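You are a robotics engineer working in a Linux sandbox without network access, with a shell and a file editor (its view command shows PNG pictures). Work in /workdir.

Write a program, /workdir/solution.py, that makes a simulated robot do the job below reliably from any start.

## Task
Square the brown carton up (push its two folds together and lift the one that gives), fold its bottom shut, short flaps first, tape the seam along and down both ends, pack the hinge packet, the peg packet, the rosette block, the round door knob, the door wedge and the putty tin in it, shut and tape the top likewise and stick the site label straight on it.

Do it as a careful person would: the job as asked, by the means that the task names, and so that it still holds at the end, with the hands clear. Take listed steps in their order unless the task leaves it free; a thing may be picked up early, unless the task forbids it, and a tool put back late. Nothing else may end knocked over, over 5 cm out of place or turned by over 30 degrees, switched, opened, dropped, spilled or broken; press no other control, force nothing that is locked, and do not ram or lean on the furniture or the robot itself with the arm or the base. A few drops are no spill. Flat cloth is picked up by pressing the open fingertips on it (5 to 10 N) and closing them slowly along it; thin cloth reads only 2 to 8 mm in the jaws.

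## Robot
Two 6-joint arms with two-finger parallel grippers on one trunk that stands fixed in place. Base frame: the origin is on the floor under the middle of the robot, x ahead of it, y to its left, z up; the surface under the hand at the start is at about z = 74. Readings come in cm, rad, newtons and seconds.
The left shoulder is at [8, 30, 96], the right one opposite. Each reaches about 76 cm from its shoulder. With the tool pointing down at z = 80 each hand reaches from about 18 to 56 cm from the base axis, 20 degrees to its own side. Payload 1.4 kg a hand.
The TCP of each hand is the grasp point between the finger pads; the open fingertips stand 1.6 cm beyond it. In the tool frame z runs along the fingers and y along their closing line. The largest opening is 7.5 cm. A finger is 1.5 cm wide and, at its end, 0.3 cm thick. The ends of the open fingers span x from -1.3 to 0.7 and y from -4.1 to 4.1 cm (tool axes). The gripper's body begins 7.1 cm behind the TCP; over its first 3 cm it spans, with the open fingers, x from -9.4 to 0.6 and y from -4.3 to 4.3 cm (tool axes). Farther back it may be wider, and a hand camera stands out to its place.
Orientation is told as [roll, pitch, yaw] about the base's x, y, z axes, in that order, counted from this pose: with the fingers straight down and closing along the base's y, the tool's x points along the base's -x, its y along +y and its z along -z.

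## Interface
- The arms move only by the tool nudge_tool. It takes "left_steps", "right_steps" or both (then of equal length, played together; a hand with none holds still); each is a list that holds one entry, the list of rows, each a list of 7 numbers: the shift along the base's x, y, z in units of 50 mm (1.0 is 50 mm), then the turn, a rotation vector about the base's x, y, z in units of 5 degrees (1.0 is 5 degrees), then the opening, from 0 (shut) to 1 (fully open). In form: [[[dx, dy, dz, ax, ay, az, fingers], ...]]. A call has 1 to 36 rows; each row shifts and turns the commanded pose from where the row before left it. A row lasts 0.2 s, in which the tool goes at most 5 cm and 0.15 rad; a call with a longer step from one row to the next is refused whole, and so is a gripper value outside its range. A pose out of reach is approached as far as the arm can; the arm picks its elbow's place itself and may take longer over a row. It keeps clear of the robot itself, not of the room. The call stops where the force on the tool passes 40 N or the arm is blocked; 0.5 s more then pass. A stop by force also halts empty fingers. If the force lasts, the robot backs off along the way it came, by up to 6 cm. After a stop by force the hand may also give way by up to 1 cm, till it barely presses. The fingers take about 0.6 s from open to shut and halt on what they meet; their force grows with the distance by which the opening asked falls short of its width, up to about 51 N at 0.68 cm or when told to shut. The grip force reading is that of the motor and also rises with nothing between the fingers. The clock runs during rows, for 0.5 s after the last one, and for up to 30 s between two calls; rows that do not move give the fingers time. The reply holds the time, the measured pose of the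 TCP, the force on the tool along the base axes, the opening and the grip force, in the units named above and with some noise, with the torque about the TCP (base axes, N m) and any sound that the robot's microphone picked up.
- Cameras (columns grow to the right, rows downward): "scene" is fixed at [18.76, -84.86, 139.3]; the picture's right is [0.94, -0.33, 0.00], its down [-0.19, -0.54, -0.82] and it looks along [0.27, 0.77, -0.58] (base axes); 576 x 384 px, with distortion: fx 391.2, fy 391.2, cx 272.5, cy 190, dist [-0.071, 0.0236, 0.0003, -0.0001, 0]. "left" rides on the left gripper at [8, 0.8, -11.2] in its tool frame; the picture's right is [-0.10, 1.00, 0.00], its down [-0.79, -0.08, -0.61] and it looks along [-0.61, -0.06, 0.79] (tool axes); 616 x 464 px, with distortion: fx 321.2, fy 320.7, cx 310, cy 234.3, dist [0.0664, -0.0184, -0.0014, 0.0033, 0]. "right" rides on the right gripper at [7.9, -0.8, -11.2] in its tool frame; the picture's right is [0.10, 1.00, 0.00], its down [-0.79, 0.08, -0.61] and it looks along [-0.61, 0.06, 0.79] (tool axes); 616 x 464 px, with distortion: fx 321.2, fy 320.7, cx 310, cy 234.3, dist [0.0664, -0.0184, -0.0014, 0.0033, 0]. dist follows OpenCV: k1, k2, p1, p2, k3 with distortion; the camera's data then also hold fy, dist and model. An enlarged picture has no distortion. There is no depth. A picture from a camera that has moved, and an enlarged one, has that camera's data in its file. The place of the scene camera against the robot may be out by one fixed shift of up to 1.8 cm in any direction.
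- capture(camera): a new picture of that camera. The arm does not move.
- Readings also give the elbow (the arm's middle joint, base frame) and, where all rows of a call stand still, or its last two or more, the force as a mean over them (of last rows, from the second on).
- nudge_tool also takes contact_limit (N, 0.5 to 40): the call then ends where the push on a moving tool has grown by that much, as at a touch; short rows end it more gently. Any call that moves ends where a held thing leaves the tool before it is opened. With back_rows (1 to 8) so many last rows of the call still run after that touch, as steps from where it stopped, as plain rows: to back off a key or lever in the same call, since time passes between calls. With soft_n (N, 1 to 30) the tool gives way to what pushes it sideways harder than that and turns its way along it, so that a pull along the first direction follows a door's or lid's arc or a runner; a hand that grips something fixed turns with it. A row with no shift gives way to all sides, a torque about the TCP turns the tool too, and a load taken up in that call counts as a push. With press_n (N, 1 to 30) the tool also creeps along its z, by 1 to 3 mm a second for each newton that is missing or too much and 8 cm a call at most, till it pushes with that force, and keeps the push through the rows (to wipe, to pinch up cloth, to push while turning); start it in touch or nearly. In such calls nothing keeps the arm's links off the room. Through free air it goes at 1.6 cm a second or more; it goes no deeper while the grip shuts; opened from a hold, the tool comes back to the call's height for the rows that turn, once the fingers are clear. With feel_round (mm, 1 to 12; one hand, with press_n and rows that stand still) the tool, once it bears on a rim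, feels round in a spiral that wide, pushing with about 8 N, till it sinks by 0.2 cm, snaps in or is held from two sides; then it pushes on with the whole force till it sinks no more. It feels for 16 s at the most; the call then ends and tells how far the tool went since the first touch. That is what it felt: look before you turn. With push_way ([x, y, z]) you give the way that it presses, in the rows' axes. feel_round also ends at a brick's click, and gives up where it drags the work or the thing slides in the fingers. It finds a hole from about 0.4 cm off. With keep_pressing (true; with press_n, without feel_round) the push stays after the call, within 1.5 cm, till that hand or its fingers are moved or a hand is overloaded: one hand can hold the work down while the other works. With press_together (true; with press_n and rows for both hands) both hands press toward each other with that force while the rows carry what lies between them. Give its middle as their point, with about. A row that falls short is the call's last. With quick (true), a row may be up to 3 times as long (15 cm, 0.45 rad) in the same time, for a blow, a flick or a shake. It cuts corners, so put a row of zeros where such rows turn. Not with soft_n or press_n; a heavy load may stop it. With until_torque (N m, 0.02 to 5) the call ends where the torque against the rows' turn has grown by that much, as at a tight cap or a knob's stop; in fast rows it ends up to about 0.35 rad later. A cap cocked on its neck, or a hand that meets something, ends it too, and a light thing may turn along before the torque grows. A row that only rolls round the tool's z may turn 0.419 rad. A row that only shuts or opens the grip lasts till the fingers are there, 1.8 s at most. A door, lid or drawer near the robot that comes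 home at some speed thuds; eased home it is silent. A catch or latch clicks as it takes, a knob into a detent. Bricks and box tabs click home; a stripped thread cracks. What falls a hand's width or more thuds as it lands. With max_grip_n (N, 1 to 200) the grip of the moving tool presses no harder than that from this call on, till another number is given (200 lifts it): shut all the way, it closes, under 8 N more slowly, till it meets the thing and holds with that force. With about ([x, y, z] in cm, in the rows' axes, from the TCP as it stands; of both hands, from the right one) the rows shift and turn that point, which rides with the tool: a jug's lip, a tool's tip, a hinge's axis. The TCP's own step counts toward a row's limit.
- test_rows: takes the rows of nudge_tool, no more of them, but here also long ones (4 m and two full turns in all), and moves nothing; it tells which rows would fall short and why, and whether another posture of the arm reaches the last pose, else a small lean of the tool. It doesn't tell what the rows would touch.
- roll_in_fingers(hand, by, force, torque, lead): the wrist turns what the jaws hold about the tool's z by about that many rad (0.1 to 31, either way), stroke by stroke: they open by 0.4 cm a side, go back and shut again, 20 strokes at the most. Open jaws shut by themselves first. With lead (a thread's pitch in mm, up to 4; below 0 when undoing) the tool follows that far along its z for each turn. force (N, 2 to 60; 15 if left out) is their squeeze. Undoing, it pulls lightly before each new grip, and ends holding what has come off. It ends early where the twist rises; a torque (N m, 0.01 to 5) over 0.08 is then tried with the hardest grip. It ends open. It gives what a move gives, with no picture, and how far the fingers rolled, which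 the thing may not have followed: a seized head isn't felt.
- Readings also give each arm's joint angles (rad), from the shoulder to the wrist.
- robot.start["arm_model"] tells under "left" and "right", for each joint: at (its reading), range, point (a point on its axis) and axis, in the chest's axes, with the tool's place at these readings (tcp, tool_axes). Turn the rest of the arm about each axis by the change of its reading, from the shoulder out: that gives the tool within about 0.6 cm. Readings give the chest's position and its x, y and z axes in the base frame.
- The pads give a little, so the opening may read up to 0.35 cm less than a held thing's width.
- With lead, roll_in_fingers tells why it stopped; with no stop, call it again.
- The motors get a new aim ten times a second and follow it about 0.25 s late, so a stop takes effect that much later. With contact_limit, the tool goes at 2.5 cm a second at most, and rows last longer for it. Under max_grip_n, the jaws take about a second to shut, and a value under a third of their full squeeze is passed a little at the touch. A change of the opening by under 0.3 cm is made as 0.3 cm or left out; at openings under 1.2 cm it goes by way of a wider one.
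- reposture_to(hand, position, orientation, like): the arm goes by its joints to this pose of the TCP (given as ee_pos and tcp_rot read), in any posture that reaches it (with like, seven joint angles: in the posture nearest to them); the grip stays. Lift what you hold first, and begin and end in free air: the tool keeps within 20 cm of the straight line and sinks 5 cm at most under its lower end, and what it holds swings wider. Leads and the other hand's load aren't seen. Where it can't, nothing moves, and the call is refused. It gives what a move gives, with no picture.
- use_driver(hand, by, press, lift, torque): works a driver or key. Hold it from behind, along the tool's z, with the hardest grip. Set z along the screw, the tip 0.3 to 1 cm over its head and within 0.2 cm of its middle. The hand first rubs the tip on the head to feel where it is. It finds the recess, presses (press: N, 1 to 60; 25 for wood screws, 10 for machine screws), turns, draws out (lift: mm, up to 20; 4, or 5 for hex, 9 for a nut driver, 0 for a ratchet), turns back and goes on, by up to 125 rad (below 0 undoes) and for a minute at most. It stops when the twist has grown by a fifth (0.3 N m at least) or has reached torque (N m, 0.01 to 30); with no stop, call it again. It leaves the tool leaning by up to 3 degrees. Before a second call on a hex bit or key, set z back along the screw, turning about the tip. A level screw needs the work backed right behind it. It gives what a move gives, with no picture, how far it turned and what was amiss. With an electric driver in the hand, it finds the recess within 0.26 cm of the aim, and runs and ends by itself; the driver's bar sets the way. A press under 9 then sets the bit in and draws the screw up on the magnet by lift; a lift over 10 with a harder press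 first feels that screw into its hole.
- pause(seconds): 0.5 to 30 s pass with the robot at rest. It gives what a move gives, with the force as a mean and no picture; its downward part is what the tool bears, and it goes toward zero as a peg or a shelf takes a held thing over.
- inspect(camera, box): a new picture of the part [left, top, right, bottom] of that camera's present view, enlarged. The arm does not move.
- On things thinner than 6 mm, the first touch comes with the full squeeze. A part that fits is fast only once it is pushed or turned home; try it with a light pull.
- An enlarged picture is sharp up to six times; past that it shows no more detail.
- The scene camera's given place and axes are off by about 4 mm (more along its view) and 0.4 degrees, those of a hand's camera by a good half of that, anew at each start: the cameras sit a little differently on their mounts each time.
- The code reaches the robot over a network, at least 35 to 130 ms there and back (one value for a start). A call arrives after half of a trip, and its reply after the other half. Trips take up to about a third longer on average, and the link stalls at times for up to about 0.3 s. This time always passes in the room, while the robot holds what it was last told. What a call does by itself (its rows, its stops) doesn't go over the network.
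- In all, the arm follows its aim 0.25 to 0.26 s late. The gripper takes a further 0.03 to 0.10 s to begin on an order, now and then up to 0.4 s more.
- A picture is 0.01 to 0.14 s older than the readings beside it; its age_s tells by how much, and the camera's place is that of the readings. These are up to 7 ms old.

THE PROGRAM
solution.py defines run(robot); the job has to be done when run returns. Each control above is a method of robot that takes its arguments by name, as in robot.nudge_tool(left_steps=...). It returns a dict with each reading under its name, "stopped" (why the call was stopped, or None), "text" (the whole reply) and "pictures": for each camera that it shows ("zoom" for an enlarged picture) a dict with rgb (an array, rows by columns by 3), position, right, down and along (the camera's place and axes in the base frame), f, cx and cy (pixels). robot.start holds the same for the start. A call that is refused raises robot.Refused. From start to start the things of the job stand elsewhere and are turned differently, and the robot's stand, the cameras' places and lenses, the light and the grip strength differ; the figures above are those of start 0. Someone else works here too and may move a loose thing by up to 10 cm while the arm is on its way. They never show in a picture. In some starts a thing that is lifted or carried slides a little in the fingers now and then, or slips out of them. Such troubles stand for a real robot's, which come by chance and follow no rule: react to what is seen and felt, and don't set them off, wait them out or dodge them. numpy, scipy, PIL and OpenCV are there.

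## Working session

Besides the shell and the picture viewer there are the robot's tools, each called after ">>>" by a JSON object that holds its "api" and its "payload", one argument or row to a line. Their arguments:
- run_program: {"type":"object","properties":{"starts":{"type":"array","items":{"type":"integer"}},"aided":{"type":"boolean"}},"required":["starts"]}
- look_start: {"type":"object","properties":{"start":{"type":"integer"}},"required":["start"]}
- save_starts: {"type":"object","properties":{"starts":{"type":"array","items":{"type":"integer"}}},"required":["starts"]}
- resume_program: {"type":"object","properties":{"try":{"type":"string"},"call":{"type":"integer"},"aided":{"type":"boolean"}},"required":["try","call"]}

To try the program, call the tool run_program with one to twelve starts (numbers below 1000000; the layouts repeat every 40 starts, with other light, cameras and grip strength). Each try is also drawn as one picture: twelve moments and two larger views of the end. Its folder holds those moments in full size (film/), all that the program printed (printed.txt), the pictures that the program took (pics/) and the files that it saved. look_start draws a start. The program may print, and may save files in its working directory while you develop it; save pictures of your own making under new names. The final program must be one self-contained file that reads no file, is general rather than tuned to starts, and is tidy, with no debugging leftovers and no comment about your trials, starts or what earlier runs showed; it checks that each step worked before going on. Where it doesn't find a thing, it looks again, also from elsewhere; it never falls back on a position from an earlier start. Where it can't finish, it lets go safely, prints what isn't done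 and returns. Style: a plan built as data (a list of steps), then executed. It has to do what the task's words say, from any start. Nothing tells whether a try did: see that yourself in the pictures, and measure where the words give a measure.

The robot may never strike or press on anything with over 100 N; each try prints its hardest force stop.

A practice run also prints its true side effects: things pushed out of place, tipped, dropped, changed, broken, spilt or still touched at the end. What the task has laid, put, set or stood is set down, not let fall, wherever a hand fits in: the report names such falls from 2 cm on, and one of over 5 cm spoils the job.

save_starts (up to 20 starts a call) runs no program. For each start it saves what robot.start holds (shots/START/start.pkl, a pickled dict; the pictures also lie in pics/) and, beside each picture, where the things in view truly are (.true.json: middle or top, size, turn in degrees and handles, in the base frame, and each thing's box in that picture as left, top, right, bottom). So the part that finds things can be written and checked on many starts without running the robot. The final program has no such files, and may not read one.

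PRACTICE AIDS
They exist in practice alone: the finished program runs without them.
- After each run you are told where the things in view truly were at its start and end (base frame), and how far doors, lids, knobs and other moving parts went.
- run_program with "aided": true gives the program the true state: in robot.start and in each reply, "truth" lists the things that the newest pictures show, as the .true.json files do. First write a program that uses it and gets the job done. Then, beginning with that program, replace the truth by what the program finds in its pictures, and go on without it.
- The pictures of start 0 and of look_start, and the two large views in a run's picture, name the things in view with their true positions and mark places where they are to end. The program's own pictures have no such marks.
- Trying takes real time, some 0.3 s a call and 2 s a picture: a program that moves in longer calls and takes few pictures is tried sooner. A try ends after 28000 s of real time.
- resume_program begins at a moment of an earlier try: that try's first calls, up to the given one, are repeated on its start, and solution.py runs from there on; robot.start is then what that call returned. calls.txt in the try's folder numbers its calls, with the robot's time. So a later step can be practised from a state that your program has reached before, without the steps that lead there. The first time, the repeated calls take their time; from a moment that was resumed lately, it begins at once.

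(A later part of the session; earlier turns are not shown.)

```bash
cd /workdir; cat src/a_base.py src/c_room.py
```

```text
"""Makes up a flat carton, packs it, tapes it shut and labels it, with two arms.

Lengths are in cm, angles in degrees (joint angles in rad), forces in N; all in the base frame.
"""
import re
from contextlib import suppress
from functools import cache

import cv2
import numpy as np
from scipy.sparse import coo_matrix
from scipy.sparse.csgraph import connected_components
from scipy.spatial.distance import cdist
from scipy.spatial.transform import Rotation

TABLE = 74.0
HANDS = ('left', 'right')
SIDE = {'left': 1.0, 'right': -1.0}
X, Y, Z = np.eye(3)
NONE = np.zeros(3)
DOWN = np.diag([-1.0, 1.0, -1.0])


class Trouble(Exception):
    """A step did not give what it should."""


class Doubt(Trouble):
    """A result does not look right, but the rest of the job can go on."""


class Shifted(Trouble):
    """A thing does not lie as the plan for it had assumed; nothing has been touched yet."""


def require(condition, message, kind=Trouble):
    if not condition:
        raise kind(message)


# ---------------------------------------------------------------- geometry

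def vec(*values):
    return np.array(values, float)


def norm(v):
    return np.linalg.norm(v, axis=-1)


def unit(v):
    return np.asarray(v, float) / norm(v)


def sin(degrees):
    return np.sin(np.radians(degrees))


def cos(degrees):
    return np.cos(np.radians(degrees))


def wrap(degrees, period=360):
    return (degrees + period / 2) % period - period / 2


def heading(v):
    return np.degrees(np.arctan2(v[1], v[0]))


def level(p, z):
    return vec(p[0], p[1], z)


def spin(v):
    """Rotation matrix of a rotation vector."""
    return cv2.Rodrigues(np.asarray(v, float))[0]


def rotvec(R):
    return Rotation.from_matrix(R).as_rotvec()


def turn(axis, degrees):
    return spin(unit(axis) * np.radians(degrees))


def rpy(roll=0.0, pitch=0.0, yaw=0.0):
    """Tool axes, counted from fingers down; a negative pitch points them ahead."""
    return turn(Z, yaw) @ turn(Y, pitch) @ turn(X, roll) @ DOWN


def frame(z, y):
    x = unit(np.cross(y, z))
    return np.column_stack([x, np.cross(unit(z), x), unit(z)])


def tip(p, R):
    """The TCP for fingertips at p."""
    return p - 1.6 * R[:, 2]


# ---------------------------------------------------------------- the arms

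LIMITS = np.array([[-2.58, 3.01], [-1.53, 2.05], [0.04, 3.05], [-1.53, 1.53], [0.04, 3.10], [-2.05, 2.05]])
STIFFNESS = vec(80, 80, 80, 11, 10, 10)
SLACK = vec(0.007, 0.020, 0.017, 0.017, 0.013, 0.013)
WRIST = vec(4.4, 0, 16.63)


def chain(hand, q):
    """Tool position and axes, and each joint's point and axis, at the joint angles q."""
    s = SIDE[hand]
    axes = [-s * Z, Y, Y, Y, s * X, s * Z]
    links = [vec(6, 30 * s, 96), 2 * X, 26.4 * Z, vec(24.5, 0, 6.0), -7.4 * Z, NONE]
    p, R, points, ways = NONE, np.eye(3), [], []
    for link, axis, angle in zip(links, axes, q - vec(0, 0, 1, 1, 1, 0) * np.pi / 2):
        p = p + R @ link
        points.append(p)
        ways.append(R @ axis)
        R = R @ spin(axis * angle)
    R = R @ DOWN
    return p + R @ WRIST, R, np.array(points), np.array(ways)


def joints(hand, p, R):
    """Joint angles for a tool pose, and their least distance from a limit (below 0: out of reach)."""
    s = SIDE[hand]
    w = p - R @ WRIST - vec(6, 30 * s, 96)
    azimuth = np.arctan2(w[1], w[0])
    L = spin(-azimuth * Z) @ R
    side = np.arcsin(np.clip(L[1, 2], -1, 1))
    pitch = (np.arctan2(-L[2, 2], L[0, 2]) + 2.0) % (2 * np.pi) - 2.0
    M = (spin((pitch - np.pi / 2) * Y) @ spin(side * X)).T @ L @ DOWN
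    r, h = np.hypot(w[0], w[1]) - 2 - 7.4 * np.cos(pitch), w[2] + 7.4 * np.sin(pitch)
    d, upper, lower = np.hypot(r, h), 26.4, np.hypot(24.5, 6.0)
    bend = np.arccos(np.clip((d * d - upper ** 2 - lower ** 2) / (2 * upper * lower), -1, 1))
    shoulder = np.arctan2(r, h) - np.arctan2(lower * np.sin(bend), upper + lower * np.cos(bend))
    elbow = bend + np.arctan2(6.0, 24.5)
    q = vec(-s * azimuth, shoulder, elbow, pitch - shoulder - elbow + np.pi / 2, np.pi / 2 + s * side,
            s * np.arctan2(M[1, 0], M[0, 0]))
    return q, min(np.min(q - LIMITS[:, 0]), np.min(LIMITS[:, 1] - q), (upper + lower - d) / 5)


def read_pose(reading, hand):
    return np.array(reading[hand + '_ee_pos']), rpy(*np.degrees(reading[hand + '_tcp_rot']))


class Arm:
    """One arm: where it is meant to be, and the command that brings its soft joints there."""

    def __init__(self, hand, reading):
        self.hand = hand
        self.offset, self.mount, self.table = np.zeros(6), np.zeros(6), None
        self.grip = min(1.0, reading[hand + '_opening'] / 7.5)
        self.read(reading)
        self.sent, self.astray = self.read_at, False
        self.restart()
        self.hold(None)

    def hold(self, name, spheres=(), load=(0.0, NONE), point=1.2 * Z):
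        """Notes what the hand holds: the spheres that fill it, its weight and middle, and its work point, in tool axes."""
        self.holds, self.width, self.load, self.point = name, self.opening, load, point
        self.held = np.reshape(spheres, (-1, 4))

    def has_lost(self, text):
        return self.holds and (f'({self.hand} hand): the held thing left' in text or self.opening < self.width / 2 - 0.05)

    def read(self, reading):
        self.read_at = read_pose(reading, self.hand)
        self.opening = reading[self.hand + '_opening']

    def restart(self):
        self.aim, self.way, self.bias, self.push = self.pose(), np.zeros(6), np.zeros(6), NONE

    def angles(self):
        return joints(self.hand, *self.read_at)[0] + self.offset

    def pose(self):
        return chain(self.hand, self.angles())[:2]

    def tips(self):
        p, R = self.pose()
        return p + 1.6 * R[:, 2]

    def idle(self):
        """The opening for a way through free air."""
        return 0 if self.holds else 1

    def levers(self, q, point):
        p, R, points, axes = chain(self.hand, q)
        return np.cross(axes, p + R @ point - points) / 100

    def felt(self):
        """The hand's push on its work, from how far the joints trail their command."""
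        q = self.angles()
        lag = joints(self.hand, *self.sent)[0] + self.offset - q - SLACK * self.way
        torque = STIFFNESS * lag - self.levers(q, self.load[1])[:, 2] * self.load[0]
        weight = 1 / (STIFFNESS * SLACK + 0.2)
        return np.linalg.lstsq(self.levers(q, self.point) * weight[:, None], torque * weight, rcond=None)[0]

    def command(self, q, push):
        """The pose to ask for; where a joint meets its limit, the others keep the work point in place."""
        torque = self.levers(q, self.point) @ push + self.levers(q, self.load[1])[:, 2] * self.load[0]
        wish = q - self.offset + SLACK * self.way + self.bias + torque / STIFFNESS
        held = np.clip(wish, LIMITS[:, 0], LIMITS[:, 1])
        if np.any(held != wish):
            levers = self.levers(q, self.point).T
            held[:3] += np.linalg.lstsq(levers[:, :3], levers @ (wish - held), rcond=0.08)[0]
        return chain(self.hand, held)[:2]


def swing(hand, start, end, lift=0.0):
    """Waypoints from one pose to another, evenly through the joints."""
    q0, q1 = joints(hand, *start)[0], joints(hand, *end)[0]
    count = int(np.abs(q1 - q0).max() / 0.12) + 1
    way = []
    for share in np.arange(1, count + 1) / count:
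        p, R = chain(hand, q0 + (q1 - q0) * share)[:2]
        way.append((p + Z * lift * np.sin(np.pi * share), R))
    return way


def finely(poses, stages):
    """The stages, with as many between them as keep every row within the robot's longest step."""
    fine = []
    for stage in stages:
        steps = [(p - p0, rotvec(R @ R0.T)) for (p0, R0, *_), (p, R, _) in zip(poses, stage)]
        count = max(int(max(norm(shift) / 4.9, norm(angle) / 0.147)) + 1 for shift, angle in steps)
        fine += [[(p - shift * rest, spin(-angle * rest) @ R, opening) for (p, R, opening), (shift, angle) in zip(stage, steps)]
                 for rest in np.arange(count)[::-1] / count]
        poses = stage
    return fine


def rows_of(start, goals):
    return [np.r_[(p - p0) / 5, np.degrees(rotvec(R @ R0.T)) / 5, opening].tolist()
            for (p0, R0, *_), (p, R, opening) in zip([start, *goals], goals)]


class Bot:
    """The robot, with its readings and pictures put right by what the survey has found."""

    def __init__(self, robot):
        self.robot = robot
        self.arm = {h: Arm(h, robot.start) for h in HANDS}
        self.left, self.right = self.arm['left'], self.arm['right']
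        self.heard = ''
        self.known = {}
        self.things = {}
        self.lost = {}

    def take(self, reply):
        for arm in self.arm.values():
            arm.read(reply)
        self.heard += ''.join(re.findall(r'heard:(.*\w)', reply['text']))
        return reply

    def wait(self, seconds):
        self.take(self.robot.pause(seconds=seconds))

    def send(self, goals):
        """Plays (position, axes, opening) goals for each hand.

        Any stop sets the commands of both hands to their readings. After a harmless one they are taken up again.
        """
        hands, todo, mishaps = list(goals), list(zip(*goals.values())), 0
        while todo:
            arms = [self.arm[h] for h in hands]
            todo = finely([arm.sent for arm in arms], todo)
            size = int(np.ceil(len(todo) / np.ceil(len(todo) / 36)))
            rows = {arm.hand + '_steps': [rows_of(arm.sent, part)] for arm, part in zip(arms, zip(*todo[:size]))}
            reply = self.take(self.robot.nudge_tool(**rows))
            stop, short = reply['stopped'] or '', 'out of reach' in reply['text']
            cut = re.search(r'row (\d+)', stop or reply['text']) if stop or short else None
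            size = min(size, int(cut[1])) if cut else size
            for arm, (p, R, opening) in zip(arms, todo[size - 1]):
                arm.sent, arm.grip = (p, R), opening
                if f'{arm.hand} hand out of reach' in reply['text']:
                    arm.sent, arm.astray = arm.command(arm.angles(), arm.push), True
            if stop:
                still = [arm for arm in self.arm.values() if arm not in arms]
                hands += [arm.hand for arm in still]
                todo = [(*stage, *((*arm.sent, arm.grip) for arm in still)) for stage in todo]
                for arm in self.arm.values():
                    arm.sent = arm.read_at
            emptied = [arm for arm in self.arm.values() if arm.has_lost(reply['text'])]
            mishaps += 3 if stop else bool(cut)
            if emptied or mishaps > 8 or stop and not re.search('left the tool|was blocked;', stop):
                for h in hands:
                    self.arm[h].restart()
                for arm in emptied:
                    self.lose(arm)
                raise Trouble('a move was stopped')
            todo = todo[size - bool(stop):]

    def lose(self, arm):
        """Notes where a thing has slipped out of a hand."""
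        name, (p, R) = arm.holds, arm.pose()
        self.lost[name] = p + R @ arm.load[1]
        arm.hold(None)
        raise Trouble(f'the {name} has slipped from the fingers')

    def move(self, left=None, right=None, step=3.0, turn_step=0.11, rest=0, settle=0):
        """Straight legs through waypoints (position, axes, opening, push); None keeps a value."""
        ways = {h: way for h, way in zip(HANDS, (left, right)) if way is not None}
        goals = {h: [] for h in ways}
        now = {h: (*self.arm[h].aim, self.arm[h].grip, self.arm[h].push) for h in ways}
        q = {h: joints(h, *self.arm[h].aim)[0] for h in ways}
        for k in range(max(len(way) for way in ways.values())):
            given = {h: (*(way[k] if k < len(way) else ()), *[None] * 4) for h, way in ways.items()}
            to = {h: [old if new is None else new for old, new in zip(now[h], given[h])] for h in ways}
            legs = {h: (to[h][0] - now[h][0], rotvec(to[h][1] @ now[h][1].T), to[h][3] - now[h][3]) for h in ways}
            count = max(int(max(norm(shift) / step, norm(angle) / turn_step, norm(push) / 2.5) - 1e-6) + 1
                        for shift, angle, push in legs.values())
            for h, (shift, angle, push) in legs.items():
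                arm = self.arm[h]
                for share in np.arange(1, count + 1) / count:
                    ahead = self.solve(h, now[h][0] + shift * share, spin(angle * share) @ now[h][1], to[h][2])
                    arm.way = np.clip(arm.way + (ahead - q[h]) / 0.002, -1, 1)
                    q[h] = ahead
                    goals[h].append((*arm.command(ahead, now[h][3] + push * share), to[h][2]))
            now = to
        for h in ways:
            goals[h] += goals[h][-1:] * rest
            self.arm[h].aim, self.arm[h].push = tuple(now[h][:2]), now[h][3]
        self.send(goals)
        for _ in range(settle):
            self.settle(ways)

    def regain(self):
        """In free air: gives a hand whose command is no longer known exactly a new one."""
        for arm in self.arm.values():
            if (arm.astray or norm(arm.pose()[0] - arm.aim[0]) > 3) and not norm(arm.push):
                p, R = arm.sent
                try:
                    self.take(self.robot.reposture_to(hand=arm.hand, position=p.tolist(),
                                                      orientation=Rotation.from_matrix(R @ DOWN).as_euler('xyz').tolist()))
                    arm.astray = False
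                except self.robot.Refused:
                    pass

    def solve(self, hand, p, R, opening):
        q, margin = joints(hand, p, R)
        require(margin > -0.2, f'the {hand} hand cannot reach {np.round(p)}')
        return q

    def settle(self, hands):
        """Takes out what friction has left between the aim and the readings."""
        goals = {}
        for h in hands:
            arm = self.arm[h]
            p, R = arm.pose()
            if norm(p - arm.aim[0]) > 0.12 or norm(rotvec(R @ arm.aim[1].T)) > 0.02:
                q = joints(h, *arm.aim)[0]
                gap = np.clip(q - arm.angles(), -0.05, 0.05)
                off = np.abs(gap) > 0.0015
                arm.bias = arm.bias + off * gap * np.where(gap * arm.way > 0, 0.9, 0.4)
                arm.way = np.where(off, np.sign(gap), arm.way)
                goals[h] = [(*arm.command(q, arm.push), arm.grip)] * 2
        if goals:
            self.send(goals)

    def go(self, hand, *way, **options):
        self.move(**{hand: way}, **options)

    def both(self, way_of, **options):
        self.move(*(way_of(h) for h in HANDS), **options)

    def look(self, hand):
        return View(hand, self.robot.capture(camera=hand)['pictures'][hand], self.arm)


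# ---------------------------------------------------------------- the things and the room between them

LONG, SHORT, WALL, FLAP, CARD = 12.0, 8.5, 5.05, 8.4, 0.35
ITEMS = {'hinge packet': (8.0, 4.8, 2.8), 'peg packet': (7.5, 4.5, 3.4), 'rosette block': (5.6, 5.6, 2.4),
         'round door knob': (4.8, 4.8, 3.9), 'door wedge': (8.4, 3.6, 3.0), 'putty tin': (5.4, 5.4, 3.4)}
TURNS = {'hinge packet': 180, 'peg packet': 180, 'rosette block': 90, 'round door knob': 0, 'door wedge': 360, 'putty tin': 0}
SIZES = {**ITEMS, 'gun': (30.7, 12.5, 5.8), 'feeder': (15.2, 12.0, 7.5)}


def prism(corners, foot, top, paint):
    """The faces and edges of an upright prism; `top` may give each corner a height of its own."""
    low, high = (np.column_stack([corners, np.broadcast_to(z, len(corners))]) for z in (foot, top))
    n, after = len(corners), np.roll(np.arange(len(corners)), -1)
    faces = [*np.stack([low, low[after], high[after], high], 1)] + [high[[i, i + 1, n - 2 - i, n - 1 - i]] for i in range(n // 2 - 1)]
    edges = [np.stack(ends, 1) for ends in [(low, low[after]), (high, high[after])] + [(low, high)] * (n == 4)]
    return np.array(faces), np.vstack(edges), [paint] * len(faces)


def slab(x0, x1, width, foot, top, paint, y=0.0):
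    return prism([(x, y + s * width / 2) for x, s in ((x0, -1), (x0, 1), (x1, 1), (x1, -1))], foot, top, paint)


def drum(radius, foot, top, paint, x=0.0, y=0.0):
    return prism([(x + radius * cos(a), y + radius * sin(a)) for a in range(0, 360, 30)], foot, top, paint)


SHAPES = {
    'hinge packet': [slab(-4, 4, 4.8, 0, 2.8, 'blue')],
    'peg packet': [slab(-3.75, 3.75, 4.5, 0, 3.4, 'green')],
    'rosette block': [slab(-2.8, 2.8, 5.6, 0, 2.0, 'mahogany')],
    'round door knob': [drum(2.2, 0, 0.4, 'black'), drum(2.42, 2.4, 3.2, 'black')],
    'door wedge': [slab(-4.2, 4.2, 3.6, 0, [3.4, 3.4, 0.3, 0.3], 'pine')],
    'putty tin': [drum(2.74, 0, 3.4, 'red')],
    'gun': [slab(-15.35, -3, 3.0, 1.7, 4.1, 'blue', -1.7), drum(5.5, 0.5, 5.3, 'orange', 3.4, 0.8),
            drum(3.7, 5.3, 5.4, 'blue', 3.4, 0.8), drum(1.2, 0.4, 5.4, None, 14.15, -5.05)],
    'feeder': [slab(-4.4, 7.6, 11.8, 0, 7.3, None), slab(-6.7, 4.7, 7.6, 7.5, 7.51, 'white')],
}


class Thing:
    """An upright block of the given size, by default standing on the table."""

    def __init__(self, size, place, yaw=0.0, foot=TABLE, name=None):
        self.size, self.yaw, self.name = np.array(size, float), yaw, name
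        self.centre = level(place, foot + size[2] / 2)

    @property
    def axes(self):
        return turn(Z, self.yaw)

    @property
    def foot(self):
        return self.centre[2] - self.size[2] / 2

    def block(self):
        return self

    def distance(self, points):
        beyond = np.abs((points - self.centre) @ self.axes) - self.size / 2
        return norm(np.maximum(beyond, 0)) + np.minimum(beyond.max(-1), 0)

    def varied(self, change):
        """Shifted along x and y, turned and, with a fourth figure, raised by so many millimetres."""
        return Thing(self.size, self.centre + vec(*change[:2], 0), wrap(self.yaw + change[2]), self.foot + sum(change[3:4]) / 10, self.name)

    def shape(self):
        faces, edges, paints = (np.concatenate(part) for part in zip(*SHAPES[self.name]))
        origin = level(self.centre, self.foot)
        return origin + faces @ self.axes.T, origin + edges @ self.axes.T, paints


class Carton:
    """The carton as twelve panels. Its own x runs along the short walls, y along the long ones, z to the upper end.

    A pitch of -90 lays that end toward the robot; a skew of -90 folds the walls flat.
    Flap angles (0 open, 90 shut) are those of the left, right, near and far flap.
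    """

    def __init__(self, place, yaw, pitch=0.0, skew=0.0, upper=(0, 0, 0, 0), lower=(0, 0, 0, 0)):
        self.place, self.yaw, self.pitch, self.skew = level(place, TABLE), yaw, pitch, skew
        self.upper, self.lower = np.array(upper, float), np.array(lower, float)

    def but(self, **changes):
        return Carton(**{**vars(self), **changes})

    @property
    def axes(self):
        return turn(Z, self.yaw) @ turn(Y, self.pitch)

    @property
    def centre(self):
        return self.place + Z * (CARD / 2 - (self.own_panels() @ self.axes[2]).min())

    def own_panels(self):
        short = vec(cos(self.skew), sin(self.skew), 0)
        walls = [(s * LONG * Y, short, SHORT, s * np.cross(short, Z), WALL - 0.2) for s in (1, -1)]
        walls += [(s * SHORT * short, Y, LONG, -s * X, WALL + 0.15) for s in (-1, 1)]
        walls = [(mid - inward * CARD / 2, along, half, inward, hinge) for mid, along, half, inward, hinge in walls]
        panels = [[mid + along * half * i + Z * hinge * j for i, j in ((-1, -1), (1, -1), (1, 1), (-1, 1))]
                  for mid, along, half, _, hinge in walls]
        for end, angles in ((Z, self.upper), (-Z, self.lower)):
            for (mid, along, half, inward, hinge), angle in zip(walls, angles):
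                flap = FLAP * (end * cos(angle) + inward * sin(angle))
                panels.append([mid + end * hinge + along * (half - 0.3) * i + flap * j
                               for i, j in ((-1, 0), (1, 0), (1, 1), (-1, 1))])
        return np.array(panels)

    def panels(self):
        return self.centre + self.own_panels() @ self.axes.T

    def varied(self, change):
        return self.but(place=self.place + vec(*change[:2], 0), yaw=self.yaw + change[2],
                        skew=max(-88.0, self.skew + change[3]), upper=np.minimum(self.upper + change[4:8], [170, 170, 91, 91]))

    def shape(self):
        panels = self.panels()
        normals = np.cross(panels[:, 1] - panels[:, 0], panels[:, 3] - panels[:, 0])[:, None]
        faces = np.vstack([panels + side * normals / norm(normals)[..., None] for side in (CARD / 2, -CARD / 2)])
        return faces, np.stack([faces, np.roll(faces, -1, 1)], 2).reshape(-1, 2, 3), np.array(['card'] * 24)

    def block(self):
        corners = (self.panels().reshape(-1, 3) - self.place) @ turn(Z, self.yaw)
        low, high = corners.min(0) - CARD / 2, corners.max(0) + CARD / 2
        return Thing(high - low, self.place + turn(Z, self.yaw) @ (low + high) / 2, self.yaw)


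PLATFORM = Thing((29, 91, 10.2), (2.5, 0), foot=76)
FINGER = np.array([(0.4, -1.3), (-0.4, -1.3), (0.3, 0), (-1.5, 0), (0.1, 1.3), (-2.6, 1.3), (-0.2, 2.6), (-3.9, 2.6),
                   (-0.4, 4.2), (-3, 4.2), (-5.7, 4.2), (-8.3, 5.2)])
PALM = np.array([(x, y, -7, 1.8) for x in (-1, -4.4, -7.8) for y in (-2.7, 0, 2.7)]
                + [(-4.4, 0, z, 3.1) for z in (-10.5, -13.5, -16.6)]
                + [(8, 0, -11.2, 1.8), (5, 0, -11, 0.8), (2, 0, -11, 0.8)])


def line(a, b, count):
    return np.linspace(a, b, count)


def balls(points, radius):
    return np.column_stack([points, np.broadcast_to(radius, len(points))])


def moved(spheres, p, R):
    return balls(p + spheres[:, :3] @ R.T, spheres[:, 3])


def body(hand, q, opening):
    """Spheres (centre and radius) that fill an arm with its hand."""
    p, R, points, axes = chain(hand, q)
    radius = 0.3 + 0.15 * (FINGER[:, 1] + 1.3)
    fingers = [np.column_stack([FINGER[:, 0], s * (opening / 2 + radius - 0.15), -FINGER[:, 1], radius]) for s in (1, -1)]
    motor = SIDE[hand] * axes[4] * 7.2
    return np.vstack([moved(np.vstack([*fingers, PALM]), p, R), balls(line(points[4], points[4] + motor, 3), 3.1),
                      balls(line(points[3], points[3] + motor, 2), 3.3), balls(line(points[3], points[2], 7), 4.3),
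                      balls(line(points[2], points[1], 6), 5.0)])


def gap(a, b):
    return (cdist(a[:, :3], b[:, :3]) - a[:, 3:] - b[:, 3]).min()


def room(spheres, blocks):
    return min((block.distance(spheres[:, :3]) - spheres[:, 3]).min() for block in blocks)


class Limb:
    """The other arm, as something to keep clear of."""

    def __init__(self, arm):
        self.spheres = np.vstack([body(arm.hand, joints(arm.hand, *arm.aim)[0], 7.5 * arm.grip), moved(arm.held, *arm.aim)])

    def distance(self, points):
        return (cdist(points, self.spheres[:, :3]) - self.spheres[:, 3]).min(1)


def blocks_of(bot, *but):
    return [thing.block() for name, thing in bot.things.items() if name not in but]


def clearance(bot, hand, pose, opening, blocks, least=0.0):
    """How far the arm and what it holds keep from the blocks, the table and the platform; below 0 out of reach."""
    q, margin = joints(hand, *pose)
    if margin < least:
        return 30 * margin - 5
    spheres = body(hand, q, opening)
    plain = room(spheres[:-3], [PLATFORM])
    spheres = np.vstack([spheres, moved(bot.arm[hand].held, *pose)])
    return min(plain, room(spheres, blocks or [PLATFORM]), (spheres[:, 2] - spheres[:, 3]).min() - TABLE + 1.5)


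def ways_between(hand, start, end):
    """Ways from pose to pose: through the joints, then over rising heights, then by postures off to the side."""
    for height in (0, 86, 92, 98, 104, 110):
        rise, fall = ([(q, R) for q in line(p, level(p, max(p[2], height)), int(max(height - p[2], 0) / 3) + 1)]
                      for p, R in (start, end))
        rise, fall = ([part[0]] + [pose for pose in part[1:] if joints(hand, *pose)[1] > 0] for part in (rise, fall))
        yield rise[1:] + swing(hand, rise[-1], fall[-1]) + fall[-2::-1]
    chance, ends = np.random.default_rng(0), np.array([joints(hand, *pose)[0] for pose in (start, end)])
    for spread in line(0.15, 0.5, 120):
        q = chance.dirichlet((1, 1)) @ ends + spread * chance.normal(size=6)
        by = chain(hand, np.clip(q, LIMITS[:, 0] + 0.1, LIMITS[:, 1] - 0.1))[:2]
        yield swing(hand, start, by) + swing(hand, by, end)


def route(bot, hand, end, opening, blocks):
    """The first way to a pose that keeps clear of all things; at its ends it may be as near as they are."""
    start = bot.arm[hand].aim
    width = 7.5 * max(opening, bot.arm[hand].grip)
    least = min(0.01, reach(hand, (start, end))) - 0.01
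    ends = [(pose[0], clearance(bot, hand, pose, width, blocks, least)) for pose in (start, end)]
    best = (-np.inf, None)
    for way in ways_between(hand, start, end):
        spare = np.inf
        for pose in way:
            asked = min(2.5, *(free - 0.3 + 0.25 * norm(pose[0] - p) for p, free in ends))
            spare = min(spare, clearance(bot, hand, pose, width, blocks, least) - asked)
            if spare < best[0]:
                break
        if spare > best[0] + 0.2 or spare >= 0:
            best = spare, way
        if spare >= 0:
            break
    require(best[0] > -3, f'no free way for the {hand} hand')
    return [(*pose, opening) for pose in best[1]]


def travel(bot, **goals):
    """Takes hands through free air to (position, axes, opening); one after the other where they would meet."""
    def least_gap(stages):
        at = {h: bot.arm[h].aim for h in HANDS}
        gaps = []
        for stage in stages:
            for k in range(max(map(len, stage.values()))):
                at.update({h: way[min(k, len(way) - 1)][:2] for h, way in stage.items()})
                gaps.append(gap(*(body(h, joints(h, *at[h])[0], 7.5) for h in HANDS)))
        return min(min(gaps), 3.0)

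    for arm in [bot.arm[h] for h in HANDS if h not in goals and not norm(bot.arm[h].push) and not bot.arm[h].holds]:
        if any(room(body(h, joints(h, *goal[:2])[0], 7.5), [Limb(arm)]) < 2 for h, goal in goals.items()):
            goals[arm.hand] = *posture(arm.hand, ASIDE), 1
    blocks = blocks_of(bot) + [Limb(bot.arm[h]) for h in HANDS if h not in goals]
    ways = {h: route(bot, h, goal[:2], goal[2], blocks) for h, goal in goals.items()}
    singly = [{h: way} for h, way in ways.items()]
    stages = max(([ways], singly, singly[::-1]), key=least_gap)
    if len(goals) == 2 and least_gap(stages) < 1:
        for hand, other, goal in (('right', bot.left, (*posture('right', ASIDE), goals['right'][2])),
                                  ('left', bot.right, goals['left']), ('right', bot.left, goals['right'])):
            bot.go(hand, *route(bot, hand, goal[:2], goal[2], blocks + [Limb(other)]), step=4.5, turn_step=0.14)
    else:
        for stage in stages:
            bot.move(**stage, step=4.5, turn_step=0.14)
    bot.regain()


def eyeing(target, bearing, slope, distance):
    """The tool pose whose camera sees a point beside the fingers, looking along a bearing and down a slope."""
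    out = -turn(Z, bearing) @ X
    R = end_on(out, 90 - slope - 20)
    return target + distance * (out * cos(slope) + Z * sin(slope)) - R @ vec(8, 0, -11.2), R


def end_on(out, lean):
    """Tool axes for a hand that leans toward `out` and closes across it, with its camera on that side."""
    return frame(-Z * cos(lean) - out * sin(lean), np.cross(out, Z))


def against(edge, way, R, depth):
    """The TCP at which shut fingers, pushing along `way` with their tips `depth` below a level edge, touch it."""
    h = np.linspace(-1.6, 4.6, 63)
    back = np.interp(h, [-1.6, 0, 2.5, 3.8, 4.6], [-0.6, -2, -4.5, -6.5, -9.4])
    rims = np.vstack([np.column_stack([x, s * (0.79 + 0.305 * h), -h]) for x in (back, 0.59 - 0.07 * h) for s in (1, -1)])
    rims = rims @ R.T
    height, along = rims[:, 2].min() + depth, np.cross(Z, way)
    return edge - Z * height - way * (rims[rims[:, 2] <= height] @ way).max() - along * (1.2 * R[:, 2] @ along)
```

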